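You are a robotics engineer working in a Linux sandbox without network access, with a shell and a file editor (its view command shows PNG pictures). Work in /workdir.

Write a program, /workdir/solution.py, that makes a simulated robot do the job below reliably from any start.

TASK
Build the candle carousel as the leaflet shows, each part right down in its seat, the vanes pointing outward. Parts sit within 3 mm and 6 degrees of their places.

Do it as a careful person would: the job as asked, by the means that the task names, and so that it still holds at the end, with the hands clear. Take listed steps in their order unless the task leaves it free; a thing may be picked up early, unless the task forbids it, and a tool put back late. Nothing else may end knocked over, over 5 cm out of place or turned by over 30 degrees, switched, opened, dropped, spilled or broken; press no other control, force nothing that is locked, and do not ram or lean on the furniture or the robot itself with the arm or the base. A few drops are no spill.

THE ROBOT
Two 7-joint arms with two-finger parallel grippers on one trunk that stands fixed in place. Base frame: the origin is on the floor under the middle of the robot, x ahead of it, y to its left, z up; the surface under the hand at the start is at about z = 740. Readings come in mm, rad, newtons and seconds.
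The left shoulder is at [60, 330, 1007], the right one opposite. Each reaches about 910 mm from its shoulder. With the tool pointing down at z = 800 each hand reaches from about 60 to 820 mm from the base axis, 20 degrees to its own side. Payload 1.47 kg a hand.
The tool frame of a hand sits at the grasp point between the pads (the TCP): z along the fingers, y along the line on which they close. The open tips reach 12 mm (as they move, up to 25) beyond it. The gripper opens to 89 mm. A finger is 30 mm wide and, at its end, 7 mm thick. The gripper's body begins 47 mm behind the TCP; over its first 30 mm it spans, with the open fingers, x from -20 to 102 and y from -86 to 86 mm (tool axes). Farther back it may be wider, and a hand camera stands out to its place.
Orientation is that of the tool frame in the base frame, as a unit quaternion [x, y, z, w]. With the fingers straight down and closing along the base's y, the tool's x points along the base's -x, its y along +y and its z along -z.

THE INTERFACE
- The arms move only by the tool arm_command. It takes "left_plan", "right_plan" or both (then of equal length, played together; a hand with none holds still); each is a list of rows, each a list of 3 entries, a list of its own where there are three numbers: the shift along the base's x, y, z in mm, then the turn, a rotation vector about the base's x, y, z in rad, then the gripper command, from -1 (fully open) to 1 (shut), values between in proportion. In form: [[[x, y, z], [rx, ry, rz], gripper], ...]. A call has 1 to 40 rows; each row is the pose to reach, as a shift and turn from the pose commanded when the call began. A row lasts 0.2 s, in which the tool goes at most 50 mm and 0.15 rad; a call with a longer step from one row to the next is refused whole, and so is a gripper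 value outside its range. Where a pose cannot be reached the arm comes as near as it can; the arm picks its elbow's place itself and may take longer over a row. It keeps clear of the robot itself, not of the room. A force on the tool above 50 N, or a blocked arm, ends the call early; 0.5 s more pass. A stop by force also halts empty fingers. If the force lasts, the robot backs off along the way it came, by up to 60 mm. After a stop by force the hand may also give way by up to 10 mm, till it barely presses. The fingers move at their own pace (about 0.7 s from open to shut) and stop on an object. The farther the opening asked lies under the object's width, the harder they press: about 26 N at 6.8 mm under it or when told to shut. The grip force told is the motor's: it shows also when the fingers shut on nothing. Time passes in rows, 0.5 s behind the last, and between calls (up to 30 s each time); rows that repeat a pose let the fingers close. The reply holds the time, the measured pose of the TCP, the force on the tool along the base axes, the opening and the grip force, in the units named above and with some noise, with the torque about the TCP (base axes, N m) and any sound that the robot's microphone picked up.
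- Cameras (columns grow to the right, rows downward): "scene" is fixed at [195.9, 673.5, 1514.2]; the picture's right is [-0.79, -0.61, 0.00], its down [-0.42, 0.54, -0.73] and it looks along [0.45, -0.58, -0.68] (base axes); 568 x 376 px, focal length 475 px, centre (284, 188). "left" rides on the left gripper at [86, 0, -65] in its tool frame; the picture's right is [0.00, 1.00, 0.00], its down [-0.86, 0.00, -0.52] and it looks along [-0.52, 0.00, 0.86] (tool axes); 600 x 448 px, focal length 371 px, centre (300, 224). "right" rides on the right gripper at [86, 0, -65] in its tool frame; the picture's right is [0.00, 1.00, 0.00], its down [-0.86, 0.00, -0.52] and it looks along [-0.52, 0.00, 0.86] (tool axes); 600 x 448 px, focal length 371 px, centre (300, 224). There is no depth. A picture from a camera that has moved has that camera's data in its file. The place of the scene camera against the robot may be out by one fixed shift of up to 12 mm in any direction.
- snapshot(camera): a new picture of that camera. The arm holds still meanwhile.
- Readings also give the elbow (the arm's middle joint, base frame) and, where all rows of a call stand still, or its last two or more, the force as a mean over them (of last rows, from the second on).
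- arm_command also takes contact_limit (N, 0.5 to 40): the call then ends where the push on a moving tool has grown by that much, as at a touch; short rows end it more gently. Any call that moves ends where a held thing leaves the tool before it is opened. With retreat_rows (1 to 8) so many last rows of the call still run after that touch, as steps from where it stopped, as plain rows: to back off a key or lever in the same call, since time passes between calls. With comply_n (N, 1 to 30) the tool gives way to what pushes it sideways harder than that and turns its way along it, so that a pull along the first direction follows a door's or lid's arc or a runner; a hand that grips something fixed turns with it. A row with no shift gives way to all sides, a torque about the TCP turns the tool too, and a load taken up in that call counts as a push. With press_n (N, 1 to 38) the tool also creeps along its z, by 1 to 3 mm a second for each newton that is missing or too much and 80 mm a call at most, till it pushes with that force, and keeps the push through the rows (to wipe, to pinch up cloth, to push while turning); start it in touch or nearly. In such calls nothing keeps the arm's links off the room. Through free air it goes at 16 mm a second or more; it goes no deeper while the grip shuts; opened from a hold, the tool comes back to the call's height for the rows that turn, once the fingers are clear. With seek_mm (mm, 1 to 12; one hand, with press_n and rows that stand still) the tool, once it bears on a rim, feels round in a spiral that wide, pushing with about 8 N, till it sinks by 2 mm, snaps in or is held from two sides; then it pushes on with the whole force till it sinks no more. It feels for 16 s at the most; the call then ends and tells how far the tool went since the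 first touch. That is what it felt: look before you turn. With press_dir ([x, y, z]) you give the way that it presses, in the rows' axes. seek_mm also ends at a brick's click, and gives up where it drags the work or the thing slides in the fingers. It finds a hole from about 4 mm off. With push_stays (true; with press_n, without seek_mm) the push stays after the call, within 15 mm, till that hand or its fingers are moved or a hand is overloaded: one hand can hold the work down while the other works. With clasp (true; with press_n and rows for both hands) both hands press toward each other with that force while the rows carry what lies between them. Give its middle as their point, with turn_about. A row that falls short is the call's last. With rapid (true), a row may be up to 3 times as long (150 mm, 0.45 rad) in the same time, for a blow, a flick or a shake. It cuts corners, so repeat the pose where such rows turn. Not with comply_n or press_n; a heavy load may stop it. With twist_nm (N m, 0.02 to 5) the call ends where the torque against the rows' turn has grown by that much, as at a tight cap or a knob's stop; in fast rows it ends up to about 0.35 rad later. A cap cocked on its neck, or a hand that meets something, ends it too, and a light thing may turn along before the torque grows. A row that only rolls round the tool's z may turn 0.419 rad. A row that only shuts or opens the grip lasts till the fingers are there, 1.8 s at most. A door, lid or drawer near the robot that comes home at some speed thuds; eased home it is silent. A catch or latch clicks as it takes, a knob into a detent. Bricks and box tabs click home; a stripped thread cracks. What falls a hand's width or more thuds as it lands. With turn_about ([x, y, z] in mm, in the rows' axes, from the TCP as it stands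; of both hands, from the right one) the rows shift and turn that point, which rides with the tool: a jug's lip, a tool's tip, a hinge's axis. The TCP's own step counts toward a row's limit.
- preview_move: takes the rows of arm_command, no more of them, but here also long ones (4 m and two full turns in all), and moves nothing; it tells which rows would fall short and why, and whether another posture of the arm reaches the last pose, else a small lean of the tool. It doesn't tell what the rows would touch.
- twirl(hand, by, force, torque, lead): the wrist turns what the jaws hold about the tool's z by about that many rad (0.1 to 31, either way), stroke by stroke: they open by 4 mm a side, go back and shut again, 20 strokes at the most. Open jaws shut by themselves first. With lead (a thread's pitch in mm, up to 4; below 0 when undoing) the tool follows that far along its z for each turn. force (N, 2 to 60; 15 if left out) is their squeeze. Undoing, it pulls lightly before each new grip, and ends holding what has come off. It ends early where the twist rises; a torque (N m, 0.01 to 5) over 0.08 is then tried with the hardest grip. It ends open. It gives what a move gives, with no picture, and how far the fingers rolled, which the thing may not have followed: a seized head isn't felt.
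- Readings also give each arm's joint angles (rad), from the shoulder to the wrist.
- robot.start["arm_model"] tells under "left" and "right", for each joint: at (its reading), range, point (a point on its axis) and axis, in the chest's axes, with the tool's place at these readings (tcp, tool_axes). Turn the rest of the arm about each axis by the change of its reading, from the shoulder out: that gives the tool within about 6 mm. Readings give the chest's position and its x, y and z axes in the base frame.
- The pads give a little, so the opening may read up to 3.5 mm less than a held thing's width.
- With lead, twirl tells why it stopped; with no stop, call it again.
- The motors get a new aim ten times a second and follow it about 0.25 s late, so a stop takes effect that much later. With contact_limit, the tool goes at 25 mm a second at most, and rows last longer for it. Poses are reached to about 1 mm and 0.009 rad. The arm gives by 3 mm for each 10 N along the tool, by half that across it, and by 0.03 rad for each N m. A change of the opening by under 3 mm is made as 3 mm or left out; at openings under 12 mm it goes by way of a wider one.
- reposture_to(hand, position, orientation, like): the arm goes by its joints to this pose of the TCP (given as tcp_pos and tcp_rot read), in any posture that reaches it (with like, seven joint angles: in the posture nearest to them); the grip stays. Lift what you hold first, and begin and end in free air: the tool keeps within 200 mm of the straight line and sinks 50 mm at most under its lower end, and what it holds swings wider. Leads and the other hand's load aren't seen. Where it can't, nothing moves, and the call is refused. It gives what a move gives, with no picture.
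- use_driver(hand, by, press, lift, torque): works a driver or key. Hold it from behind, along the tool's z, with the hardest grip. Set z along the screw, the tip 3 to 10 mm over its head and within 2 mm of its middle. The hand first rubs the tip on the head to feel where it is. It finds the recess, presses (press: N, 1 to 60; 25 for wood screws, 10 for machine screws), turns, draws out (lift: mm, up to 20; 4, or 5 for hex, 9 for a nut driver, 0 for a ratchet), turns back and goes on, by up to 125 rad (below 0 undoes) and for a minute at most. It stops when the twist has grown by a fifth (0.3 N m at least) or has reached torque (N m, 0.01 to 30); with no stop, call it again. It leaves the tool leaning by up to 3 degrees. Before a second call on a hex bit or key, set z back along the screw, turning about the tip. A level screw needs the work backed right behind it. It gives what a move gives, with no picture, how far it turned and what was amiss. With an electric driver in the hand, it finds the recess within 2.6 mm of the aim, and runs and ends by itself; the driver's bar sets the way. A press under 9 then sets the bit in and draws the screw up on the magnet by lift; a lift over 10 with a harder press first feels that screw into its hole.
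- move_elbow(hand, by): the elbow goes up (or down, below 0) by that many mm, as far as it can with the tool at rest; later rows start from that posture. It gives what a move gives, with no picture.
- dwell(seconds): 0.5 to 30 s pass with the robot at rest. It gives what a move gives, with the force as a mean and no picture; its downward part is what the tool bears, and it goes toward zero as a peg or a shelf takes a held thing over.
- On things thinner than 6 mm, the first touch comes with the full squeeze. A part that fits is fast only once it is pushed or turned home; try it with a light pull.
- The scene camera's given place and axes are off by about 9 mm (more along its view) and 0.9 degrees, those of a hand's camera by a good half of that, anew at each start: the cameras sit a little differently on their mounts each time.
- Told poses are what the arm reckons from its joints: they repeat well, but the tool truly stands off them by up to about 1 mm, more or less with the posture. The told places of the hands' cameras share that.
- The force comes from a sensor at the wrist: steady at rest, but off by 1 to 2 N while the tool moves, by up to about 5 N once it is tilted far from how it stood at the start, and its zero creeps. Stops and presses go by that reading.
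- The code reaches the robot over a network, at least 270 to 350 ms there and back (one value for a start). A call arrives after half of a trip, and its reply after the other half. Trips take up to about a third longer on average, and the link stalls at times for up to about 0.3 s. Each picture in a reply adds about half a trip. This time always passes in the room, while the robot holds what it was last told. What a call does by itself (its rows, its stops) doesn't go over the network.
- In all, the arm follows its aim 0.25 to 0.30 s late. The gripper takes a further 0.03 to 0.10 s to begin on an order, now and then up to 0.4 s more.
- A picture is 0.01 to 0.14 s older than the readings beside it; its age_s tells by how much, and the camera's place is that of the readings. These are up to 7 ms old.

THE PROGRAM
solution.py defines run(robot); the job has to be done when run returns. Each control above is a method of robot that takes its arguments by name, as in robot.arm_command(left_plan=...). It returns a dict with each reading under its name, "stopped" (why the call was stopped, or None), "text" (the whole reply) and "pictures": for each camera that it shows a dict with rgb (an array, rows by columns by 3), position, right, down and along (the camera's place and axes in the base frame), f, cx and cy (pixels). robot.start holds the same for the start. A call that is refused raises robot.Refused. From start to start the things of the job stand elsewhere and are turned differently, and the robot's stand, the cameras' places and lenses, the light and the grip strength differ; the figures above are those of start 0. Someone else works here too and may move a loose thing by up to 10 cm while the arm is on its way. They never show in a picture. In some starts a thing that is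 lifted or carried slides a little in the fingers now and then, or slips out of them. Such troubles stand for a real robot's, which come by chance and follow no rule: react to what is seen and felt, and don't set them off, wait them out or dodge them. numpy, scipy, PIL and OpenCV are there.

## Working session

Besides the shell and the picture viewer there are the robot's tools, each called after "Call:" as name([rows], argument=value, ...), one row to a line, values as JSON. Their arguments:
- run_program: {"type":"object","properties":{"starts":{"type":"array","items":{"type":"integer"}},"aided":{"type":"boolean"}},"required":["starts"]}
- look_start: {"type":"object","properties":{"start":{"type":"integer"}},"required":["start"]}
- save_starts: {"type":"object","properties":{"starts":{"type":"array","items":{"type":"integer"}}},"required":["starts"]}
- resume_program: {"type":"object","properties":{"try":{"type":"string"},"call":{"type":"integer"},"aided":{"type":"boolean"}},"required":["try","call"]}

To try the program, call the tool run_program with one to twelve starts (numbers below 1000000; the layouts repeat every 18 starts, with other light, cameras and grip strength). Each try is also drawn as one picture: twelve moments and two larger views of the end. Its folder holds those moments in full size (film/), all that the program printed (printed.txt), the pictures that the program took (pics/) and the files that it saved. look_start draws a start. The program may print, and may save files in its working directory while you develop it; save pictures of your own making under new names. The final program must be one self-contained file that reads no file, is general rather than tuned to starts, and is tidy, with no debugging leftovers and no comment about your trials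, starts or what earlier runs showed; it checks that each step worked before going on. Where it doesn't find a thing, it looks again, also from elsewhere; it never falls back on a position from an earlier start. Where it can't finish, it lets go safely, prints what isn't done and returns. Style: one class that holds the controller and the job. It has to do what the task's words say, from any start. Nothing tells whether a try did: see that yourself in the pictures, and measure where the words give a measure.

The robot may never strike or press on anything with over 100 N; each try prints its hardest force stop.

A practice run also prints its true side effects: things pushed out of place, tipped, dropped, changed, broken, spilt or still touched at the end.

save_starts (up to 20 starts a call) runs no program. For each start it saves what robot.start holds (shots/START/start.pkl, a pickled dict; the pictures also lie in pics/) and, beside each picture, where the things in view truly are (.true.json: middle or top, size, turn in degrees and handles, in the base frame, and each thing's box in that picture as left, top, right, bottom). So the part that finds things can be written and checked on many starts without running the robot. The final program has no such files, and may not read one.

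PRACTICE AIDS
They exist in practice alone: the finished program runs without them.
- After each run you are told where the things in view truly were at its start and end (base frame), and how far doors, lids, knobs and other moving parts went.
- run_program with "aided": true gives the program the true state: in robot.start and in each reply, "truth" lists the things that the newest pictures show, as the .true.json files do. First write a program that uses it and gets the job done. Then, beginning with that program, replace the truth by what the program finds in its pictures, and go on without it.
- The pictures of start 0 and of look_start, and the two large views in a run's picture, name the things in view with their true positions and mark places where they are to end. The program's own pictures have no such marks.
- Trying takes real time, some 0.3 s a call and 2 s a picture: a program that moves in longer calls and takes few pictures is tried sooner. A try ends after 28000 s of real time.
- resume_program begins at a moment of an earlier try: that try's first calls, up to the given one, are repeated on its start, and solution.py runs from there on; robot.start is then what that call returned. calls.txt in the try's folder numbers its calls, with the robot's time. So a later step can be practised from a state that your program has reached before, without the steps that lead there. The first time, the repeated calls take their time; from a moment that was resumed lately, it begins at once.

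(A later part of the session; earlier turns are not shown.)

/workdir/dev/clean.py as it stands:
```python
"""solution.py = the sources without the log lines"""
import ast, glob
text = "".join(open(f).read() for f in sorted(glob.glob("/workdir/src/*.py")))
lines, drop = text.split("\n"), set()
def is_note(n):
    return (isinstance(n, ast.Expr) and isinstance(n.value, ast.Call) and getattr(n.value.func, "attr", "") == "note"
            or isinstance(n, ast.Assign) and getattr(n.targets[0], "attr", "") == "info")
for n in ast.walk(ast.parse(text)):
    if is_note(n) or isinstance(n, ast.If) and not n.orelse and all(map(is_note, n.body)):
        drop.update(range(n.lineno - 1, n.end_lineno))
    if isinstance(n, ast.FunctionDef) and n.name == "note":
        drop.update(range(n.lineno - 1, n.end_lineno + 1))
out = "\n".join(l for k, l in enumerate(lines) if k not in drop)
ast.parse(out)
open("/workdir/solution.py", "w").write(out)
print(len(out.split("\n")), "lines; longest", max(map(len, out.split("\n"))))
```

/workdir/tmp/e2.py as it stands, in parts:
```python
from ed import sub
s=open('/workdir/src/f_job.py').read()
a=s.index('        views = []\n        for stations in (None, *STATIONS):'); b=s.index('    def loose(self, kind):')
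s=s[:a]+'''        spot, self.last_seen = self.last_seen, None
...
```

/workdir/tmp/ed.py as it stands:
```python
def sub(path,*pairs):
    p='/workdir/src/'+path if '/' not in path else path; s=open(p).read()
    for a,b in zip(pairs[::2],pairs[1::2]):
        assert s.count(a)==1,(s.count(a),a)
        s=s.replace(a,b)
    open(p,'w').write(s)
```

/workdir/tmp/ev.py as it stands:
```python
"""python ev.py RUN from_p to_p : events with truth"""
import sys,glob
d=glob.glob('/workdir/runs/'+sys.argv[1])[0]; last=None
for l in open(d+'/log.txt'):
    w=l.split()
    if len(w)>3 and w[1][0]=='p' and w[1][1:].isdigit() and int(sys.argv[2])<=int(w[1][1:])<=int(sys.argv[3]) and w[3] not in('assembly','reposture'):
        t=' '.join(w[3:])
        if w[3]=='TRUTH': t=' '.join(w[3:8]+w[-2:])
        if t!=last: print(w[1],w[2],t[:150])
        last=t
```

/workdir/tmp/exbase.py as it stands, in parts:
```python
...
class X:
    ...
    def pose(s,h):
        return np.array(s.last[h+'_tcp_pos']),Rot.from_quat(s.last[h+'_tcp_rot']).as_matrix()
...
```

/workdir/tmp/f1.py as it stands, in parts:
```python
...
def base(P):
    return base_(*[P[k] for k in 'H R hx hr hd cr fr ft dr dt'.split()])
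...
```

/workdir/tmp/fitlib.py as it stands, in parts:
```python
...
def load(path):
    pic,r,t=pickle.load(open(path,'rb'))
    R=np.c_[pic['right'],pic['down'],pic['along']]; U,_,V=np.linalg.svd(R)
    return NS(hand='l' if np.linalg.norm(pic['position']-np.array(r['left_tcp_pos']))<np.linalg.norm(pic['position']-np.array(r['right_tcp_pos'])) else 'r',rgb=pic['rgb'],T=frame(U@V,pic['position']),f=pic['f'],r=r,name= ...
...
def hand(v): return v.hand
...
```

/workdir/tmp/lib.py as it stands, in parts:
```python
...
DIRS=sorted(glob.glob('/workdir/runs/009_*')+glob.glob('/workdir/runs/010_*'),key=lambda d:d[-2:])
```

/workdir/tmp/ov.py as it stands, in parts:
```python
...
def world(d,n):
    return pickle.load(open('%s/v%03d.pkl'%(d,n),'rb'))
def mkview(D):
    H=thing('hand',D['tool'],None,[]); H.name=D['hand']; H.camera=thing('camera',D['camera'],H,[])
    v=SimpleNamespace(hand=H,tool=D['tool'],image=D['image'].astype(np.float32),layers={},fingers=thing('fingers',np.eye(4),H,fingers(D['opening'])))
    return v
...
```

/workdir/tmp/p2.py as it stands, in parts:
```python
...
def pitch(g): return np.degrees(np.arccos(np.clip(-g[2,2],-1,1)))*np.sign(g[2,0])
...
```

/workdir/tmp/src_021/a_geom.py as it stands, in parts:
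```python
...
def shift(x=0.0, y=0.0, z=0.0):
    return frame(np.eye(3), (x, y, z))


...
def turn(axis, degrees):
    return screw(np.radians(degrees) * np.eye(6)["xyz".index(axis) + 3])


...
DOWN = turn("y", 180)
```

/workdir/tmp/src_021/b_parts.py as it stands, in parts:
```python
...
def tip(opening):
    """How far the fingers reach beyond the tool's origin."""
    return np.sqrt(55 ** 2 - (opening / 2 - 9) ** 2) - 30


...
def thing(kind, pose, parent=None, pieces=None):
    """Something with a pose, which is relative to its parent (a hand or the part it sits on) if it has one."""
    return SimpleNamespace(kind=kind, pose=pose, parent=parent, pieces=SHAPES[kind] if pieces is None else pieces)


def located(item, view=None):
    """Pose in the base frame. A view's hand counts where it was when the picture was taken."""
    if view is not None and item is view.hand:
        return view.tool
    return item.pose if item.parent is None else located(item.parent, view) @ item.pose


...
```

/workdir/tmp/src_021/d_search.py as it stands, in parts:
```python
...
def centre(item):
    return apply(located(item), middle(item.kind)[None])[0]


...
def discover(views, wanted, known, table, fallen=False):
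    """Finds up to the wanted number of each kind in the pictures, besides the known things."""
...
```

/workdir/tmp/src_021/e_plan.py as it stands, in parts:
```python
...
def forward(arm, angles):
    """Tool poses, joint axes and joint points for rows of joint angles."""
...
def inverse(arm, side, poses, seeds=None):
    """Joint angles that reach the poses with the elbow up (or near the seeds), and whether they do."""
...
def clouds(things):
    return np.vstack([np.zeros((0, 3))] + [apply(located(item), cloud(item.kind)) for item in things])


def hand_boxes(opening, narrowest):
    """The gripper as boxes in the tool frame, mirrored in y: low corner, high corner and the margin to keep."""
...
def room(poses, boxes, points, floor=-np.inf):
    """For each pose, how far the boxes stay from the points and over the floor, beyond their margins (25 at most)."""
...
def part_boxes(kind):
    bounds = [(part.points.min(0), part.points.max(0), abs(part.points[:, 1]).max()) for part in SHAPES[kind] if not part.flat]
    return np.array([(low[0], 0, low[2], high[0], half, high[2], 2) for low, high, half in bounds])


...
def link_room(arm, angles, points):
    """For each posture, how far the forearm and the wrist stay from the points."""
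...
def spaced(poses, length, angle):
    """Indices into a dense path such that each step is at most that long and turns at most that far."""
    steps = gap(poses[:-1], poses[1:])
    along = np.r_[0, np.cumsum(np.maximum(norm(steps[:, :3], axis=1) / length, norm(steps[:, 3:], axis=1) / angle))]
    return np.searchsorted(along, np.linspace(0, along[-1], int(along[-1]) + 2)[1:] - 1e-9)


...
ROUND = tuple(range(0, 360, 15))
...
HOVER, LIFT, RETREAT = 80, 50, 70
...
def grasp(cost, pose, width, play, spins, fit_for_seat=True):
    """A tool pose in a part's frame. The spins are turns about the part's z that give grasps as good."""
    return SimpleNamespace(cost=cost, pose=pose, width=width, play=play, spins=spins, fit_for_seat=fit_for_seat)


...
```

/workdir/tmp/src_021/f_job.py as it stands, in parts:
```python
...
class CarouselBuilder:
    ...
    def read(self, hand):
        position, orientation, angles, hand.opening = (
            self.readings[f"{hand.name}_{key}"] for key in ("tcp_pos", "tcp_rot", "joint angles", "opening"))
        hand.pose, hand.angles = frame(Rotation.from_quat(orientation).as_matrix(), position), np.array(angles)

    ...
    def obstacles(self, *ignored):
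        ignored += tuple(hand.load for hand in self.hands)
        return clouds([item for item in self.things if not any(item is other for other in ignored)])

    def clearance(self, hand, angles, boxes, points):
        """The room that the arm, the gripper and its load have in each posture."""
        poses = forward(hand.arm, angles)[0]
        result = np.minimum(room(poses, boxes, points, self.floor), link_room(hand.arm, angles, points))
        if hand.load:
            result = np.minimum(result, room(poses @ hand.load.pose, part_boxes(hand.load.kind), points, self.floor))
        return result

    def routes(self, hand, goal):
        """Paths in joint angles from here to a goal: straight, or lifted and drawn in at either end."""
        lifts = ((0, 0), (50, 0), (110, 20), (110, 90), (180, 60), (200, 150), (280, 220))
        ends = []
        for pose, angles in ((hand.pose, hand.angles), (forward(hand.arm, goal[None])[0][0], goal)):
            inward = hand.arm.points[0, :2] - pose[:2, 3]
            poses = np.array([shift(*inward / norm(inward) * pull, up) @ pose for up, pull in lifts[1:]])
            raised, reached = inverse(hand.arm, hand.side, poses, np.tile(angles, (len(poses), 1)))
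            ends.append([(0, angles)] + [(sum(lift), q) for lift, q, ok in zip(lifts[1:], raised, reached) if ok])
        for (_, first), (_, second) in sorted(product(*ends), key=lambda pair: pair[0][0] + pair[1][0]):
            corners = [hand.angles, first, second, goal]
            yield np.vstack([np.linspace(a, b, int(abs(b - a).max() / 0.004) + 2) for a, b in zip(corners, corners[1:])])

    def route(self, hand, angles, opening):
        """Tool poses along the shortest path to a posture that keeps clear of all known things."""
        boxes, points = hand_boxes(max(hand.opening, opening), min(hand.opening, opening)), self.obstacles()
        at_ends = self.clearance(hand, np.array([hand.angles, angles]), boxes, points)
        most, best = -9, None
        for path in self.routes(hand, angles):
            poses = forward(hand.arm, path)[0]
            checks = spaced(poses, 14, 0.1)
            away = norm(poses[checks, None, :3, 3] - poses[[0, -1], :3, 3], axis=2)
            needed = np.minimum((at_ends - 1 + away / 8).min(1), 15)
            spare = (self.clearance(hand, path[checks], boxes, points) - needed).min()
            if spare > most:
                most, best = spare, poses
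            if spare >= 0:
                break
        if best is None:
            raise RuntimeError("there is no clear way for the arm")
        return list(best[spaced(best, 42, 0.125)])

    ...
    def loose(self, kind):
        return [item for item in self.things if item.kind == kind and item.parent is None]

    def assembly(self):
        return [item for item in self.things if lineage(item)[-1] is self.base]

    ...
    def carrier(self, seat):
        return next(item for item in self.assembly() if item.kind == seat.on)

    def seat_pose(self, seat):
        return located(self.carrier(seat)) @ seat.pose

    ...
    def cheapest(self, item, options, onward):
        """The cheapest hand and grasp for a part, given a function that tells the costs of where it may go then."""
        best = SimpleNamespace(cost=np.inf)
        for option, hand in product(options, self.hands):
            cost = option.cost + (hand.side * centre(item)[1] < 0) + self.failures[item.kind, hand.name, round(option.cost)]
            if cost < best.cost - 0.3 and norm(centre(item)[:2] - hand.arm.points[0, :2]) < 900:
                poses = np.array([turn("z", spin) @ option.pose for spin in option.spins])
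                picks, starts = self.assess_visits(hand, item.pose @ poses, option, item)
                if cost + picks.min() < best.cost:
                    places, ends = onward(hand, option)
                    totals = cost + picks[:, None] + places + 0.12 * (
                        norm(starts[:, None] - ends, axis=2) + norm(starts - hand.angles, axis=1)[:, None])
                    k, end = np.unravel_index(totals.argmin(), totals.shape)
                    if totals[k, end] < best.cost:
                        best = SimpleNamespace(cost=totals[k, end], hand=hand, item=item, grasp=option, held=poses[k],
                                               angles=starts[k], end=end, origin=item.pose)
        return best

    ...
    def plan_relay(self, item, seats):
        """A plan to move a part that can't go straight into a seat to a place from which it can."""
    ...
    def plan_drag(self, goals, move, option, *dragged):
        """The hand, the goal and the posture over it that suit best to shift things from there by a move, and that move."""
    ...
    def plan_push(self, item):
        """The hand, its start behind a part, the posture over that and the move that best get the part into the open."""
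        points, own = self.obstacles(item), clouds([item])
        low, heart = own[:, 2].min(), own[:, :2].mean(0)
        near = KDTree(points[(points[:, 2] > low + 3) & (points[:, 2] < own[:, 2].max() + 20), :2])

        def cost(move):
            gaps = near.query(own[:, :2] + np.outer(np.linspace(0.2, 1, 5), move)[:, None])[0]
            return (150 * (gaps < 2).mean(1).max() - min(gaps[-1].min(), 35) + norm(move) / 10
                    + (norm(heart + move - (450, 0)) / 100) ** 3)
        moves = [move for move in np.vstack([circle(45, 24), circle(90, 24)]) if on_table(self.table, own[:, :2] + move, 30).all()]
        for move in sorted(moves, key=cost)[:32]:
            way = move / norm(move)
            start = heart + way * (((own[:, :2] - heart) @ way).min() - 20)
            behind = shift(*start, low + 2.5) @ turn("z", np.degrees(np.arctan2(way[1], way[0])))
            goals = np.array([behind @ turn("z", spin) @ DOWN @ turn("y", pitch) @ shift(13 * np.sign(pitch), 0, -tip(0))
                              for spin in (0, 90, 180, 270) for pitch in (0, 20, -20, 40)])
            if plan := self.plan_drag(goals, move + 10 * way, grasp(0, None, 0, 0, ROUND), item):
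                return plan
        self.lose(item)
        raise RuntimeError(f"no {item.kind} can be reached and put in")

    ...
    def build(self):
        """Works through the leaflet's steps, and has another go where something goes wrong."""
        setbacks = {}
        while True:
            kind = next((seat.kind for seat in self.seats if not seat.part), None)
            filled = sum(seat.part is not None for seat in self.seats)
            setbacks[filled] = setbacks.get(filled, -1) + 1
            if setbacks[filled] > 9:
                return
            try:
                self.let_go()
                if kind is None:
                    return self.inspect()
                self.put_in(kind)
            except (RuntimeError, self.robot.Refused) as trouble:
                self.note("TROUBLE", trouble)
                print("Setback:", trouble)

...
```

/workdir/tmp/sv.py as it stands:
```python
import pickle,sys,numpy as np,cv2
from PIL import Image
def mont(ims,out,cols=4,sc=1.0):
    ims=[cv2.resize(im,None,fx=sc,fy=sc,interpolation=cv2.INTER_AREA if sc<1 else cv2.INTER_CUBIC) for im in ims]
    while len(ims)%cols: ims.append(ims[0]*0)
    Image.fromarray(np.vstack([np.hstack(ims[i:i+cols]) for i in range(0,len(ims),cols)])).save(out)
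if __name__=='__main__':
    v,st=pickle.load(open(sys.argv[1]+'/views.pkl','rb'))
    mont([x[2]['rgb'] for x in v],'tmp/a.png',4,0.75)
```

```bash
cd /workdir/tmp; python - <<'EOF'
import pickle,numpy as np
from PIL import Image,ImageDraw
ims=[]
for d,n in (('127',50),('127',51),('121',209),('121',210),('122',190),('122',224)):
    D=pickle.load(open('/workdir/runs/026_start%s/v%03d.pkl'%(d,n),'rb')); im=Image.fromarray(D['image']).resize((480,358)); ImageDraw.Draw(im).text((3,3),'%s %d'%(d,n),fill=(255,255,0)); ims.append(np.array(im))
Image.fromarray(np.vstack([np.hstack(ims[:3]),np.hstack(ims[3:])])).save('a.png')
EOF
cd ..; python tmp/ev.py 026_start122 160 165 | cut -c1-150; python tmp/ev.py 026_start122 188 194 | cut -c1-150;  python tmp/ev.py 026_start122 212 230 | grep -v SEATED | cut -c1-150
```

```text
p160 c431 refit vane 0.95 88 [-0.37 0.07 -0.1 0.04 -0.31 -0.02] [-0.39 0.03 -0.11]
p160 c432 gripped vane 10.10 [ 0.09 0.23 -0.11 -0.02 -0.41 0.08]
p160 c434 TEST DROP vane 2 25 [451.88 -81.14 847.05]
p160 c435 TROUBLE the vane slipped out of the fingers
p161 c438 TRUTH vane (451.00 -65.00 763.00) tilt 169
p163 c442 SEATED vane 0.89 18 [ 0.19 0.04 0.55 -0.26 1.86 0.2 ]
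p163 c442 SEATED candle 0.80 5 [ 0.01 0.01 -0. -0.03 0.03 -0. ]
p163 c442 SEATED candle 0.97 37 [ 0.06 0.03 -0.05 -0. 0.07 -0. ]
p163 c442 SEATED candle 0.88 86 [-0.08 0.03 0.06 -0.13 -0.05 0.02]
p163 c442 SEATED candle 0.92 91 [-0.12 -0.07 -0.2 0.32 -0.38 0. ]
p163 c442 SEATED tree 0.92 76 [-0.05 -0.01 0.76 -0.17 0.01 -0.01]
p163 c442 SEATED tree 0.93 158 [-0.06 -0.03 1.09 0.14 0.11 0.01]
p163 c442 SEATED tree 0.88 69 [ 0.01 -0.06 -0.05 0.21 -0.13 0.02]
p163 c442 SEARCH {} vane [ 407.98 -78.49 776.32 -174.2 -26.07 15.97]
p163 c442 SLIDE vane right [ 53.13 -14.24] [451.18 -64.72 765.9 ]
p164 c444 refit vane 0.95 90 [-1.86 1.12 -0.03 -1.91 -0.33 0.79] [ 0.02 -0.04 -0.08]
p164 c449 TROUBLE test push
p165 c452 TRUTH vane (460.00 -80.00 750.00) tilt 166
p188 c510 load vane 1.00 38 [ 0.07 0.02 0.01 -0.06 -0.03 0. ] 1.00 37 [ 0.14 0.02 -0.06 -0.06 -0.23 -0. ]
p188 c512 try vane (0 0) [-0.38 0.2 -0.07] [-0.05 -0.27 -6.08]
p188 c513 DOWN vane [-0.28 0.58 -0.09]
p190 c516 TRUTH hub (460.00 71.00 922.00) tilt 0
p191 c518 SEATED vane 0.79 189 [-0.25 -0.23 0.93 2.55 -1.46 0.11]
p191 c518 RELAY vane left 7.30 [668.71 14.57 835.21]
p192 c523 refit vane 0.96 93 [ 1.34 0.67 0. -0.1 0.19 -0.26] [0.03 0.01 0.01]
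p193 c525 refit vane 0.95 71 [ 0.24 -0.02 0.02 -0.15 -0.05 0.1 ] [ 0.06 -0.04 -0. ]
p194 c527 refit vane 0.77 39 [ 0.01 0.03 -0. -0.16 -0.07 0.01] [-0.02 0.12 -0.07]
p194 c528 gripped vane 10.10 [-0.02 0.62 0.91 0.11 0. -0.11]
p194 c529 TROUBLE there is no clear way for the arm
p194 c534 RELAY vane left 7.80 [668.71 14.57 835.21]
p212 c605 refit vane 0.58 34 [-0.39 -0.15 0.02 -0.09 -0.19 -0.02] [0.01 0.11 0.38]
p212 c606 gripped vane 10.10 [ 0.43 -0.08 0.21 0.48 -0.15 -0.19]
p212 c607 TROUBLE there is no clear way for the arm
p212 c612 RELAY vane right 9.80 [660.61 -11.21 835.21]
p213 c616 refit vane 0.91 96 [0.45 0.62 0. 0.38 0.08 1.13] [ 0.02 -0. -0. ]
p214 c618 refit vane 0.81 70 [-0.19 -0.11 -0. 0.25 -0.08 -0. ] [ 0.04 0.04 -0.06]
p215 c620 refit vane 0.66 35 [ 0.22 0.11 -0.01 -0.03 0.07 0.01] [-0.18 0.45 0.05]
p215 c621 gripped vane 10.50 [-0.58 -0.21 0.07 0.03 -0.1 0.24]
p216 c632 TRUTH vane (632.00 -25.00 747.00) tilt 31
p218 c637 SEARCH {} vane [591. -47.87 751.46 -30.95 0.97 29.25]
p218 c637 RELAY vane right 8.70 [703.99 88.48 751.46]
p219 c640 refit vane 0.85 130 [ 0.22 -0.16 -0. -0.67 0.09 -0.14] [ 0.01 0. -0.02]
p220 c642 refit vane 0.86 119 [ 0.27 0.25 -0.08 0.08 0.02 0.08] [ 0.03 0.08 -0.07]
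p221 c644 refit vane 0.66 118 [-0.11 -0.08 0.02 -0.08 0.03 -0.07] [-0.07 -0.06 0.05]
p221 c645 gripped vane 10.10 [ 0.01 -0.2 -0.3 -0.18 -0. 0.15]
p221 c648 astray right [ 0.07 -0.27 16.2 -0.01 0.25 0.19] stopped in row 5 (right hand): the held thing left the tool; the commanded pose is now the m
p221 c648 TROUBLE the vane slipped out of the fingers
p223 c656 TRUTH vane (662.00 109.00 750.00) tilt 166
p224 c659 SEARCH {} vane [683.52 68.3 751.9 86.98 149.42 17.71]
p224 c659 RELAY vane left 0.30 [710.68 142.48 752.09]
p225 c661 refit vane 0.97 134 [ 0.11 0.25 0. 0.13 -0.3 -0.12] [0. 0. 0.]
p226 c663 refit vane 0.95 144 [-0. 0.03 -0.04 0.02 -0.19 -0.03] [-0.01 0.01 -0.03]
p227 c665 refit vane 0.84 120 [ 0.07 0.22 0. -0.12 -0.01 0.02] [0.23 0.22 0.01]
p227 c666 gripped vane 10.10 [ 0.31 0.43 -0.23 -0.18 0.22 0.07]
```

View /workdir/tmp/a.png

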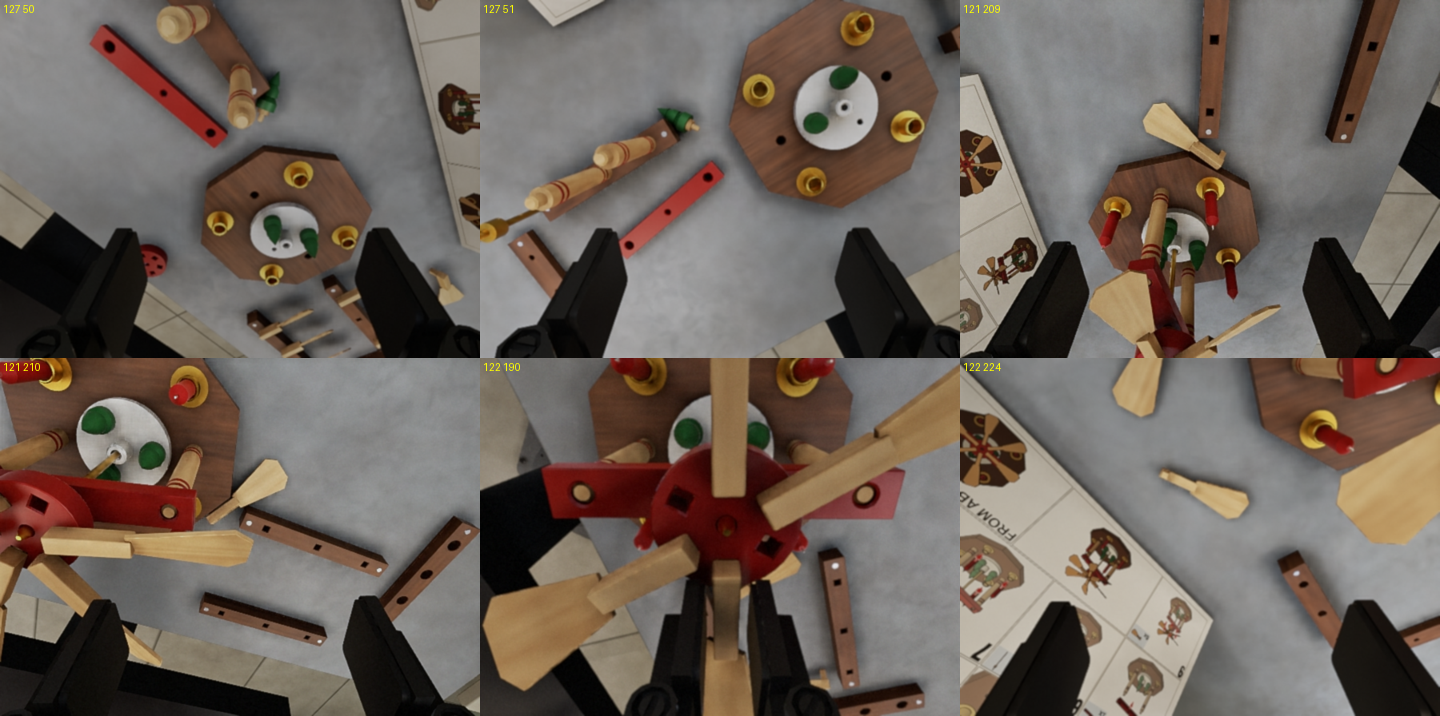

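```bash
cd /workdir/tmp; cat lib.py; cat p10.py; cat > p12.py <<'EOF'
"""job state from a logged picture"""
from p2 import *
import ov
def state(run,n):
    d=glob.glob('/workdir/runs/'+run)[0]; D=ov.world(d,n); K=[thing(k,p) for k,p,h in D['things']]
    J=world(DIRS[0]); J.table=np.array([(300,-620),(1000,640)]); J.things=K; J.base=next(t for t in K if t.kind=='base')
    for st in J.seats:
        st.part=None
        if not any(t.kind==st.on for t in J.assembly()): continue
        for t in K:
            if t.kind==st.kind and t.parent is None and norm(t.pose[:3,3]-J.seat_pose(st)[:3,3])<4:
                t.parent=J.carrier(st); t.pose=inv(located(t.parent))@t.pose; st.part=t
    return J,d
if __name__=='__main__':
    J,d=state('026_start122',192); it=min(J.loose('vane'),key=lambda t:t.pose[2,2]); seats=[s for s in J.seats if not s.part]
    P=J.plan_relay(it,seats); h=P.hand; print(h.name,P.cost,P.target[:3,3],pitch(it.pose@P.held))
    goal=shift(z=LIFT)@it.pose@P.held; h.angles=inverse(h.arm,h.side,goal[None],P.angles[None].copy())[0][0]; h.pose=h.aim=goal; h.opening=10
    it.pose,it.parent,h.load=inv(P.held),h,it
    g=shift(z=LIFT)@P.target@P.held; q,ok=inverse(h.arm,h.side,g[None]); print(h.angles.round(2),q.round(2),ok,goal[:3,3].round(),g[:3,3].round(),g[:3,2].round(2))
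    boxes,pts=hand_boxes(10,10),J.obstacles(); print(J.clearance(h,np.array([h.angles,q[0]]),boxes,pts))
    for path in J.routes(h,q[0]):
        poses=forward(h.arm,path)[0]; ch=spaced(poses,14,0.1); c=J.clearance(h,path[ch],boxes,pts); k=c.argmin(); print(round(c.min()),k,len(ch),poses[ch[k],:3,3].round(),poses[:,2,3].max().round(),end=' | ')
EOF
OMP_NUM_THREADS=1 timeout 500 python p12.py
```

```text
import pickle,glob,numpy as np,cv2,sys,time
from PIL import Image
np.set_printoptions(precision=2,suppress=True,linewidth=200)
for f in sorted(glob.glob('/workdir/src/*.py')): exec(compile(open(f).read(),f,'exec'))
from sv import mont
KIND={'base':'base','turntable':'turntable','tree':'tree','pillar':'pillar','beam':'beam','spindle':'spindle','candle':'candle','hub':'hub','vane':'vane'}
def truth_things(lists):
    th={}
    for L in lists:
        for t in L or []: th[(t['name'],tuple(t['centre']))]=t
    out=[]
    for t in th.values():
        k=t['name'].split()[-1]; c=t['centre']
        if k=='vane':
            if c[2]>755: T=shift(*c)@turn('z',t['yaw'])@turn('y',4)@shift(-46.5,0,-2.5)
            else: T=shift(*c)@turn('z',t['yaw'])@turn('y',8)@turn('x',-35)@shift(-46.5,0,-2.5)
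        else: T=shift(c[0],c[1],t['foot_top_z'][0])@turn('z',t['yaw'])
        out.append(thing(k,T))
    return out
MOUNT0=shift(86.3,0,-64.5)@turn('y',-31.13)@turn('z',90)
def load(d):
    V,st=pickle.load(open(d+'/views.pkl','rb'))
    hands={h:thing('hand',np.eye(4),None,[]) for h in SIDE}
    for h,H in hands.items():
        H.name=h; H.camera=thing('camera',MOUNT0.copy(),H,[])
        c=np.vstack([x[2]['rgb'][::4,::4].reshape(-1,3) for x in V if x[0]==h and x[1]=='survey']).astype(float)
        H.white=np.median(c[(c.min(1)>70)&(np.ptp(c,axis=1)<0.17*c.max(1))],0)
    out=[]
    for h,tag,pic,r,t in V:
        R=Rotation.from_matrix(np.c_[pic['right'],pic['down'],pic['along']]).as_matrix()
        v=SimpleNamespace(hand=hands[h],tag=tag,rgb=pic['rgb'],tool=frame(R@MOUNT0[:3,:3].T,r[h+'_tcp_pos']),opening=r[h+'_opening'],pic=pic,r=r)
        v.image=cv2.GaussianBlur(pic['rgb'].astype(np.float32),(0,0),0.6)*(140/v.hand.white).astype(np.float32)
        v.layers={}; v.fingers=thing('fingers',np.eye(4),v.hand,fingers(v.opening))
        out.append(v)
    return out,hands,truth_things([x[4] for x in V]+[st.get('truth')]),st
DIRS=sorted(glob.glob('/workdir/runs/009_*')+glob.glob('/workdir/runs/010_*'),key=lambda d:d[-2:])
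"""random layouts: python p10.py seed.."""
from p2 import *
def scatter(seed):
    rng=np.random.default_rng(seed)
    while True:
        d=DIRS[rng.integers(len(DIRS))]; J=world(d)
        if not J.missing(PARTS|FIXTURES): break
    J.table=table_top(load(d)[0][:12]); o=[t for t in J.things if t.kind=='pillar rack'][0].pose[:2,3]
    racks=sorted([t for t in J.things if t.kind=='vane rack'],key=lambda t:t.pose[0,3])
    racked=[t for t in J.things if t.kind=='vane' and t.pose[2,2]>0.9]
    keep=[t for t in J.things if t.kind in FIXTURES or t.kind in('pillar','spindle','candle')]
    n=rng.choice([1,1,2,3]); slots=[shift(r.pose[0,3],r.pose[1,3]+dy,TABLE)@RESTS['vane'][0][0] for r in racks for dy in(-70,0,70)]
    vanes=[thing('vane',slots[k]) for k in rng.permutation(6)[n:]]
    J.things=keep+vanes
    def put(kind,rest,lo,hi,gapmin):
        P=clouds(J.things); P=P[P[:,2]<790]; K=KDTree(P[:,:2])
        K2=KDTree(clouds([t for t in J.things if t.kind not in('tree rack','vane rack')]+[thing('tree',shift(-999,0,0))])[:,:2])
        for _ in range(3000):
            t=thing(kind,shift(*o+rng.uniform(lo,hi),TABLE)@turn('z',rng.uniform(0,360))@shift(*-middle(kind)[:2])@rest); c=clouds([t])[:,:2]
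            small=kind in('tree','vane')
            if K.query(c)[0].min()>(2.5 if small else gapmin) and K2.query(c)[0].min()>gapmin and on_table(J.table,c,8).all() and not any(depth_in(b,np.c_[c,np.full(len(c),745)]).max()>0 for b in J.things if b.kind=='base'):
                J.things.append(t); return t
    J.base=put('base',shift(),(-170,-275),(0,-225),19)
    if J.base is None or J.base.pose[0,3]>675: return scatter(seed+1000)
    J.things.remove(J.base); J.things.insert(0,J.base)
    for kind in('beam','turntable','hub','tree','tree','tree'): put(kind,shift(),(-290,-200),(155,260),20)
    for _ in range(n): put('vane',RESTS['vane'][rng.integers(1,3)][0],(-290,-600),(130,-260),15)
    return J
if __name__=='__main__':
  for seed in map(int,sys.argv[1:]):
    J=scatter(seed); out=[]; t0=time.time(); o=[t for t in J.things if t.kind=='pillar rack'][0].pose[:2,3]
    def carry(plan,put):
        item=plan.item
        if hasattr(plan,'target'): out.append('R%s:%.0f'%(item.kind[:2],plan.cost)); item.pose=plan.target; return
        if plan.cost>12: out.append(f"{item.kind[:2]}-{plan.hand.name[0]}{pitch(plan.held):.0f}:{plan.cost:.0f}")
        item.parent=J.carrier(plan.seat); item.pose=plan.seat.pose; plan.seat.part=item
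    class Drag(Exception): pass
    def note(*w):
        if w[0]=='DRAG': out.append('DRAG'); J.base.pose=shift(*w[3])@J.base.pose; J.drawn_in=True; raise Drag()
        if w[0]=='SLIDE':
            it=min(J.loose(w[1]),key=lambda t:norm(centre(t)[:2]-w[4][:2])); out.append('SLIDE%s%s'%(w[1],centre(it)[:2].round())); it.pose=shift(*w[3])@it.pose; raise Drag()
    J.carry_out=carry; J.note=note
    for _ in range(32):
        seat=next((s for s in J.seats if not s.part),None)
        if not seat: break
        try: J.put_in(seat.kind)
        except Drag: pass
        except RuntimeError as e:
            item=J.loose(seat.kind)[0]; out.append('FAIL-%s%s'%(seat.kind,centre(item)[:2].round())); item.parent=J.carrier(seat); item.pose=seat.pose; seat.part=item
    print(seed,o.round(),J.base.pose[:2,3].round(),'%.0fs'%(time.time()-t0),*out,flush=True)
left 7.612122081012534 [668.71  14.57 835.21] -25.453668947378883
[ 1.16  0.45 -0.19  1.95 -0.54  0.73 -1.37] [[-0.23  0.8   0.53  1.74  1.58  0.89 -2.44]] [ True] [426. -94. 821.] [665.  29. 870.] [ 0.26 -0.95 -0.18]
[14.61 17.04]
-73 11 31 [461. -48. 760.] 870.0 | -51 9 34 [455. -51. 779.] 920.0 | -46 15 34 [463. -58. 789.] 871.0 | -31 23 37 [567. -38. 865.] 920.0 | -31 4 39 [436. -55. 798.] 980.0 | -31 28 39 [556. -45. 840.] 931.0 | -20 8 42 [432. -59. 835.] 980.0 | -31 29 42 [577. -36. 886.] 931.0 | -31 12 41 [435.  -7. 824.] 980.0 | -31 28 42 [512. -51. 836.] 931.0 | -24 5 45 [437. -42. 817.] 1050.0 | -31 35 46 [554. -50. 862.] 1001.0 | -22 18 43 [453. -11. 871.] 980.0 | -31 32 45 [571. -32. 888.] 931.0 | -20 17 46 [435. -56. 873.] 980.0 | -20 13 48 [444. -35. 869.] 1050.0 | -31 38 49 [599. -25. 908.] 1001.0 | -20 15 48 [404. -25. 874.] 980.0 | -20 25 50 [468. -44. 895.] 980.0 | -22 5 49 [429. -16. 827.] 1070.0 | -31 42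 53 [551. -48. 874.] 1021.0 | -16 17 52 [426. -37. 903.] 1050.0 | -17 26 52 [448. -62. 919.] 1001.0 | -20 12 52 [416.   5. 877.] 1070.0 | -20 25 51 [422.  -3. 894.] 980.0 | -29 45 56 [596. -24. 916.] 1021.0 | -16 22 55 [417. -19. 918.] 1050.0 | -17 28 54 [422. -22. 921.] 1001.0 | -13 12 56 [407. -21. 910.] 1070.0 | -11 15 57 [384. -37. 975.] 1050.0 | -11 34 59 [455. -56. 942.] 1021.0 | -20 7 60 [436.  10. 855.] 1150.0 | -31 60 70 [572. -46. 898.] 1101.0 | -20 9 61 [431.  -6. 886.] 1150.0 | -17 14 59 [362.  22. 910.] 1070.0 | -12 53 60 [628.  50. 941.] 1021.0 | -23 62 72 [610. -19. 931.] 1101.0 | -11 10 61 [398. -63. 967.] 1070.0 | -11 33 64 [424. -32. 980.] 1050.0 | -11 20 64 [388.  57. 974.] 1150.0 | -11 10 74 [376. -56. 959.] 1101.0 | -13 13 68 [369.  24. 927.] 1150.0 | -11 10 67 [372. -41. 954.] 1070.0 | -12 65 72 [628.  50. 941.] 1101.0 | -11 10 69 [397. -62. 969.] 1150.0 | -11 10 75 [375. -55. 961.] 1101.0 | -11 10 75 [372. -41. 954.] 1150.0 | -11 10 77 [375. -55. 961.] 1101.0 | -11 10 84 [375. -55. 961.] 1150.0 | 
```

```bash
cd /workdir/tmp; cat > e3.py <<'EOF'
from ed import sub
sub('f_job.py',
 'straight, or lifted and drawn in at either end."""', 'straight, lifted and drawn in at either end, or also arched."""',
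 '''        for (_, first), (_, second) in sorted(product(*ends), key=lambda pair: pair[0][0] + pair[1][0]):
            corners = [hand.angles, first, second, goal]
''', '''        for arch, ((_, first), (_, second)) in product((0, 130), sorted(product(*ends), key=lambda pair: pair[0][0] + pair[1][0])):
            halfway = (first + second)[None] / 2
            halfway = inverse(hand.arm, hand.side, shift(z=arch) @ forward(hand.arm, halfway)[0], halfway)[0] if arch else halfway
            corners = [hand.angles, first, halfway[0], second, goal]
''',
 'self.failures[item.kind, hand.name, round(option.cost)]', 'self.failures[item.kind, hand.name, round(option.cost)] ** 2',
 'if setbacks[filled] > 9:', 'if setbacks[filled] > 11:')
EOF
python e3.py; export OMP_NUM_THREADS=1; timeout 200 python p12.py | tr '|' '\n' | awk 'NR>3{printf "%s ", $1}'; echo; (python p10.py $(seq 200 229) > r1.txt 2>&1 & python p10.py $(seq 230 259) > r2.txt 2>&1; wait) ; cat r1.txt r2.txt
```

```text
-73 -51 -46 -31 -31 -31 -20 -31 -31 -31 -24 -31 -22 -31 -20 -20 -31 -20 -20 -22 -31 -16 -17 -20 -20 -29 -16 -17 -13 -11 -12 -20 -31 -20 -17 -12 -23 -11 -11 -11 -11 -13 -11 -12 -11 -11 -11 -11 -11 -31 -23 -31 -21 -20 -31 -17 -16 -20 -31 -20 -26 -16 -18 -11 -16 -12 -12 -11 -20 -27 -11 -11 -16 -12 -14 -5 -12 -11 -11 -11 -20 -21 -16 -11 -12 -11 -11 -11 -11 -11 -11 -11 -12 -11 -11 -11 -11 -11  
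Still running in the background as job /tmp/bash_jobs.1000/8e931e61e58a (pid 6911).
```

```bash
cd /workdir/tmp; cat >> p12.py <<'EOF'
    print()
    for path in list(J.routes(h,q[0]))[-1:]:
        poses=forward(h.arm,path)[0]; ch=spaced(poses,25,0.2); ps=poses[ch]
        for a,b,c,p in zip(room(ps,boxes,pts,J.floor),link_room(h.arm,path[ch],pts),room(ps@it.pose,part_boxes('vane'),pts,J.floor),ps): print(round(a),round(b),round(c),p[:3,3].round(),p[:3,2].round(1))
EOF
OMP_NUM_THREADS=1 timeout 400 python p12.py | tail -n +5
```

```text
13 25 25 [419. -91. 845.] [ 0.4  0.2 -0.9]
21 25 25 [412. -87. 867.] [ 0.4  0.2 -0.9]
25 25 25 [404. -81. 890.] [ 0.4  0.2 -0.9]
21 25 25 [396. -75. 913.] [ 0.4  0.2 -0.9]
18 25 7 [387. -67. 934.] [ 0.4  0.2 -0.9]
21 25 -11 [378. -58. 955.] [ 0.4  0.2 -0.9]
25 25 -5 [368. -48. 975.] [ 0.4  0.2 -0.9]
25 25 18 [358. -37. 995.] [ 0.4  0.2 -0.9]
25 25 25 [ 348.  -25. 1012.] [ 0.4  0.2 -0.9]
25 25 25 [ 337.  -11. 1030.] [ 0.4  0.2 -0.9]
25 25 25 [ 327.    4. 1047.] [ 0.4  0.2 -0.9]
25 25 25 [ 316.   19. 1062.] [ 0.4  0.2 -0.9]
25 25 25 [ 305.   36. 1076.] [ 0.4  0.2 -0.9]
25 25 25 [ 293.   54. 1089.] [ 0.4  0.2 -0.9]
25 25 25 [ 282.   73. 1101.] [ 0.4  0.2 -0.9]
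25 25 25 [ 278.   87. 1101.] [ 0.3  0.2 -1. ]
25 25 25 [ 270.   95. 1104.] [ 0.1  0.1 -1. ]
25 25 25 [ 263.   96. 1112.] [-0.   0.1 -1. ]
25 25 25 [ 257.   91. 1127.] [-0.2 -0.  -1. ]
25 25 25 [ 255.   81. 1148.] [-0.3 -0.2 -0.9]
25 25 25 [ 257.   72. 1170.] [-0.3 -0.3 -0.9]
25 25 25 [ 268.   58. 1173.] [-0.4 -0.4 -0.8]
25 25 25 [ 288.   47. 1167.] [-0.4 -0.6 -0.7]
25 25 25 [ 312.   43. 1164.] [-0.3 -0.7 -0.6]
25 25 25 [ 337.   44. 1163.] [-0.3 -0.8 -0.5]
25 25 25 [ 361.   50. 1161.] [-0.2 -0.9 -0.5]
25 25 25 [ 383.   59. 1160.] [-0.1 -0.9 -0.4]
25 25 25 [ 405.   71. 1158.] [-0.  -0.9 -0.3]
25 25 25 [ 425.   85. 1156.] [ 0.1 -1.  -0.3]
25 25 25 [ 443.  101. 1154.] [ 0.1 -1.  -0.2]
25 25 25 [ 460.  118. 1151.] [ 0.2 -1.  -0.2]
25 25 25 [ 479.  126. 1147.] [ 0.3 -1.  -0.2]
25 25 25 [ 503.  122. 1139.] [ 0.2 -1.  -0.2]
25 25 25 [ 524.  118. 1128.] [ 0.2 -1.  -0.1]
25 25 25 [ 544.  113. 1114.] [ 0.2 -1.  -0.1]
25 25 25 [ 562.  108. 1100.] [ 0.2 -1.  -0.1]
25 25 25 [ 580.  102. 1082.] [ 0.2 -1.  -0.1]
25 25 25 [ 595.   95. 1064.] [ 0.2 -1.  -0.1]
25 25 25 [ 609.   88. 1045.] [ 0.2 -1.  -0.1]
25 25 25 [ 621.   81. 1025.] [ 0.2 -1.  -0.1]
25 25 25 [ 631.   74. 1005.] [ 0.2 -1.  -0.1]
22 25 25 [640.  66. 983.] [ 0.3 -1.  -0.1]
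9 25 25 [648.  58. 960.] [ 0.3 -1.  -0.1]
9 25 25 [654.  51. 938.] [ 0.3 -1.  -0.1]
13 25 25 [659.  43. 915.] [ 0.3 -1.  -0.2]
15 25 25 [663.  36. 892.] [ 0.3 -1.  -0.2]
17 25 25 [665.  29. 870.] [ 0.3 -0.9 -0.2]
```

```bash
cd /workdir/tmp; cat > e4.py <<'EOF'
s=open('/workdir/src/f_job.py').read()
a=s.index('    def routes(self, hand, goal):'); b=s.index('    def route(self, hand, angles, opening):')
s=s[:a]+'''    def detours(self, hand, angles):
        """Ways out of a posture, each with its length: none, up and drawn in, or out from under the vanes and then up."""
        pose = forward(hand.arm, angles[None])[0][0]
        inward = hand.arm.points[0, :2] - pose[:2, 3]
        away = pose[:2, 3] - self.base.pose[:2, 3] if self.base else inward
        lifts = ((50, 0), (110, 20), (110, 90), (180, 60), (200, 150), (280, 220))
        moves = [shift(*inward / norm(inward) * pull, up) for up, pull in lifts]
        moves += [shift(*away / (norm(away) + 1) * 80, up) for up in (0, 240)]
        corners, reached = inverse(hand.arm, hand.side, np.array(moves) @ pose, np.tile(angles, (len(moves), 1)))
        return ([(0, [angles])] + [(sum(lift), [angles, corner]) for lift, corner, ok in zip(lifts, corners, reached) if ok]
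                + [(600, [angles, *corners[-2:]])] * reached[-2:].all())

    def routes(self, hand, goal):
        """Paths in joint angles from here to a goal, the shortest first."""
        pairs = product(self.detours(hand, hand.angles), self.detours(hand, goal))
        for (_, out), (_, back) in sorted(pairs, key=lambda pair: pair[0][0] + pair[1][0]):
            corners = out + back[::-1]
            yield np.vstack([np.linspace(a, b, int(abs(b - a).max() / 0.004) + 2) for a, b in zip(corners, corners[1:])])

'''+s[b:]
s=s.replace("* reached[-2:].all())","* bool(reached[-2:].all()))")
open('/workdir/src/f_job.py','w').write(s)
EOF
python e4.py; export OMP_NUM_THREADS=1; timeout 300 python p12.py | sed -n 4p | tr '|' '\n' | awk '{printf "%s ", $1}'; echo; cat r1.txt r2.txt
```

```text
-73 -51 -46 -31 -31 -31 -20 -31 -31 -31 -24 -31 -22 -31 -20 -20 -31 -20 -20 -22 -31 -16 -17 -20 -20 -29 -16 -17 -13 -11 -11 -20 -31 -20 -17 -12 -23 -11 -11 -12 -24 -11 -11 -6 -16 -13 -11 -12 4 3 -11 -11 1 -12 -11 4 -11 -11 -11 -11 -11 -11 7 17  
200 [673. 185.] [600. -62.] 42s Rva:4
201 [623. 335.] [569.  86.] 56s Rva:6
202 [623. 285.] [504.  32.] 23s
203 [623. 335.] [507. 103.] 82s Rva:5 Rva:8
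204 [673. 234.] [537. -38.] 55s Rva:8
205 [723. 285.] [569.  29.] 55s Rva:5
206 [673. 235.] [521.   2.] 54s Rva:8
207 [674. 184.] [585. -48.] 26s
208 [673. 285.] [583.  21.] 33s
209 [623. 335.] [477.  97.] 27s
210 [623. 335.] [523.  83.] 34s
211 [623. 285.] [508.  60.] 24s
212 [673. 185.] [532. -83.] 28s
213 [623. 285.] [520.  52.] 46s
214 [673. 185.] [643. -42.] 37s
230 [673. 185.] [622. -63.] 94s DRAG
231 [723. 235.] [647. -19.] 30s
232 [573. 235.] [465. -27.] 46s Rva:9
233 [674. 184.] [529. -54.] 60s Rva:8
234 [723. 234.] [595.   9.] 99s DRAG
235 [673. 285.] [563.  51.] 70s Rva:5
236 [673. 235.] [571. -10.] 81s Rva:5 Rva:8
237 [673. 234.] [643. -37.] 57s Rva:5
238 [573. 235.] [547.  -7.] 33s
```

```bash
cd /workdir/tmp; cat > p13.py <<'EOF'
from p12 import *
import ov
def stuck(run,n,kind):
    J,d=state(run,n)
    V=[ov.mkview(ov.world(d,k)) for k in(n-2,n-1,n)]
    F=discover(V,{kind:1},J.things,J.table,True); J.things+=F
    return J,F[0]
def search_push(J,item,spins,pitches,leans,asides):
    own=clouds([item]); low,heart=own[:,2].min(),own[:,:2].mean(0); out=[]
    for ang in range(0,360,15):
        way=np.array([np.cos(np.radians(ang)),np.sin(np.radians(ang))]); perp=way[::-1]*(-1,1); res=None
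        for aside in asides:
            band=abs((own[:,:2]-heart)@perp-aside)<16
            if not band.any(): continue
            start=heart+perp*aside+way*(((own[band,:2]-heart)@way).min()-20)
            behind=shift(*start,low+2.5)@turn('z',ang)
            G=list(product(spins,pitches,leans))
            goals=np.array([behind@shift(z=7*abs(np.sin(np.radians(l))))@turn('z',s)@DOWN@turn('x',l)@turn('y',p)@shift(13*np.sign(p),0,-tip(0)) for s,p,l in G])
            r=J.plan_drag(goals,55*way,grasp(0,None,0,0,ROUND),item)
            if r: res=(ang,aside,r[0].name,G[int(np.argmin(abs(goals-r[1]).sum((1,2))))]); break
        if res: out.append(res)
    return out
if __name__=='__main__':
  for run,n,kind in (('026_start127',52,'tree'),('026_start121',211,'vane'),('026_start130',76,'pillar')):
    J,it=stuck(run,n,kind); print(run,centre(it).round(),it.pose[:3,2].round(2),it.pose[:3,0].round(2))
    for args in (((0,90,180,270),(0,20,-20,40),(0,),(0,)),(range(0,360,45),(0,20,-20,40,55),(0,),(0,)),((0,90,180,270),(0,20,-20,40),(0,),(12,-12,30,-30))):
        t0=time.time(); print('  ',search_push(J,it,*args),'%.0fs'%(time.time()-t0),flush=True)
EOF
OMP_NUM_THREADS=1 timeout 570 python p13.py
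```

```text
026_start127 [680.  83. 750.] [ 0.83  0.52 -0.18] [-0.16 -0.1  -0.98]
   [] 22s
   [] 39s
   [(0, -12, 'right', (90, -20, 0)), (15, -12, 'left', (180, 40, 0)), (75, -30, 'right', (180, 40, 0)), (90, -30, 'right', (180, 40, 0)), (105, 30, 'right', (180, 40, 0)), (150, 30, 'left', (0, 0, 0)), (165, 30, 'left', (0, 0, 0)), (180, 30, 'left', (0, 0, 0)), (255, 30, 'right', (0, 40, 0)), (270, 30, 'right', (0, 40, 0)), (285, -30, 'right', (0, 40, 0)), (330, -30, 'right', (180, 40, 0)), (345, -30, 'left', (180, 0, 0))] 72s
026_start121 [ 617. -159.  747.] [0.39 0.34 0.86] [ 0.83 -0.54 -0.17]
   [(105, 0, 'right', (180, 40, 0)), (120, 0, 'right', (0, -20, 0))] 31s
   [(105, 0, 'right', (315, -20, 0)), (120, 0, 'right', (315, -20, 0)), (150, 0, 'right', (45, 40, 0))] 60s
   [(105, -12, 'right', (90, 40, 0)), (120, 12, 'right', (270, -20, 0)), (135, 12, 'right', (270, -20, 0)), (150, 12, 'right', (270, -20, 0)), (165, 12, 'right', (270, -20, 0)), (180, 30, 'right', (270, -20, 0)), (195, 12, 'right', (0, 40, 0))] 99s
026_start130 [623. 274. 830.] [-0. -0.  1.] [ 1.   -0.01  0.  ]
   [] 11s
   [] 29s
   [] 23s
```

```bash
cd /workdir/tmp; cat > e5.py <<'EOF'
from ed import sub
sub('f_job.py',
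 '        for move in sorted(moves, key=cost)[:32]:', '        for move, aside in product(sorted(moves, key=cost)[:32], (0, 12, -12)):',
 'np.degrees(np.arctan2(way[1], way[0])))\n', 'np.degrees(np.arctan2(way[1], way[0]))) @ shift(y=aside)\n')
EOF
python e5.py; cat > p14.py <<'EOF'
from p13 import *
for run,n,kind in (('026_start127',52,'tree'),('026_start121',211,'vane')):
    J,it=stuck(run,n,kind); t0=time.time()
    try: h,g,a,m=J.plan_push(it); print(run,h.name,m.round(),g[:3,3].round(),'%.0fs'%(time.time()-t0))
    except RuntimeError as e: print(e)
EOF
OMP_NUM_THREADS=1 timeout 500 python p14.py; tail -n +16 r1.txt; tail -n +10 r2.txt
```

```text
026_start127 right [55.  0.] [636.  74. 770.] 20s
026_start121 right [-48.  27.] [ 675. -201.  770.] 22s
215 [723. 285.] [626.  68.] 363s DRAG Rca:5 Rca:2 Rva:4 Rva:8
216 [624. 235.] [567.   8.] 68s Rva:6
239 [673. 235.] [654. -27.] 236s Rca:7 Rca:2 Rva:11
240 [723. 285.] [599.   2.] 269s DRAG Rca:5
241 [723. 234.] [590. -15.] 36s SLIDEbeam[785. 452.]
```

```bash
cd /workdir/tmp; tail -n +18 r1.txt; tail -n +13 r2.txt; ps aux | grep p10 | head -3
```

```text
217 [673. 234.] [615.   4.] 97s DRAG
218 [624. 235.] [481. -27.] 45s Rva:5
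219 [623. 285.] [491.  51.] 24s
220 [673. 234.] [594. -34.] 55s DRAG Rva:5
221 [623. 335.] [496.  80.] 59s Rva:7
222 [623. 335.] [479.  64.] 44s Rva:7
223 [722. 234.] [598. -47.] 112s DRAG Rva:10 Rva:14
224 [673. 235.] [569. -39.] 89s DRAG
225 [673. 235.] [613. -20.] 186s DRAG Rca:4 Rva:5
226 [723. 285.] [571.  33.] 22s va-r16:12
227 [624. 235.] [509. -36.] 22s
242 [673. 234.] [566.  -9.] 36s
243 [723. 285.] [564.   4.] 100s DRAG Rva:7
244 [624. 235.] [559.  -2.] 48s Rva:5
245 [624. 235.] [538.   3.] 21s
246 [673. 235.] [591. -26.] 40s Rva:7
247 [623. 335.] [509.  86.] 26s
248 [673. 285.] [560.  53.] 23s
249 [624. 235.] [456. -23.] 22s
250 [624. 235.] [514.  -3.] 46s Rva:6
251 [674. 184.] [606. -78.] 61s Rva:7 Rva:8
252 [673. 235.] [579. -12.] 75s SLIDEbeam[798. 374.] Rva:5 Rva:7
agent     7365  0.0  0.0   4320  2636 ?        S    10:57   0:00 grep p10
```

```bash
cd /workdir/tmp; tail -n +29 r1.txt; tail -n +24 r2.txt; cat r1.txt r2.txt | grep -c FAIL; cd ..; python dev/clean.py; awk 'length>130' solution.py | wc -l;  awk 'length>120' solution.py | wc -l
```

```text
228 [573. 235.] [530. -25.] 95s Rva:9 Rva:6
229 [723. 285.] [582.  22.] 72s DRAG
253 [723. 235.] [637. -30.] 369s DRAG Rca:13 ca-l45:13 Rca:2
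254 [623. 335.] [534. 105.] 38s Rva:6
255 [623. 285.] [555.  43.] 43s Rva:9
256 [723. 234.] [578. -23.] 77s tr-l20:16 SLIDEbeam[877. 357.] SLIDEbeam[824. 372.] SLIDEbeam[798. 275.] SLIDEbeam[812. 222.] Rva:8
257 [673. 234.] [562.   9.] 40s Rva:8
258 [673. 285.] [597.  54.] 34s Rva:9
259 [723. 235.] [606.   2.] 65s SLIDEbeam[806. 323.] SLIDEbeam[792. 270.] SLIDEbeam[806. 217.] SLIDEbeam[759. 189.] Rva:12
0
1554 lines; longest 141
11
57
```

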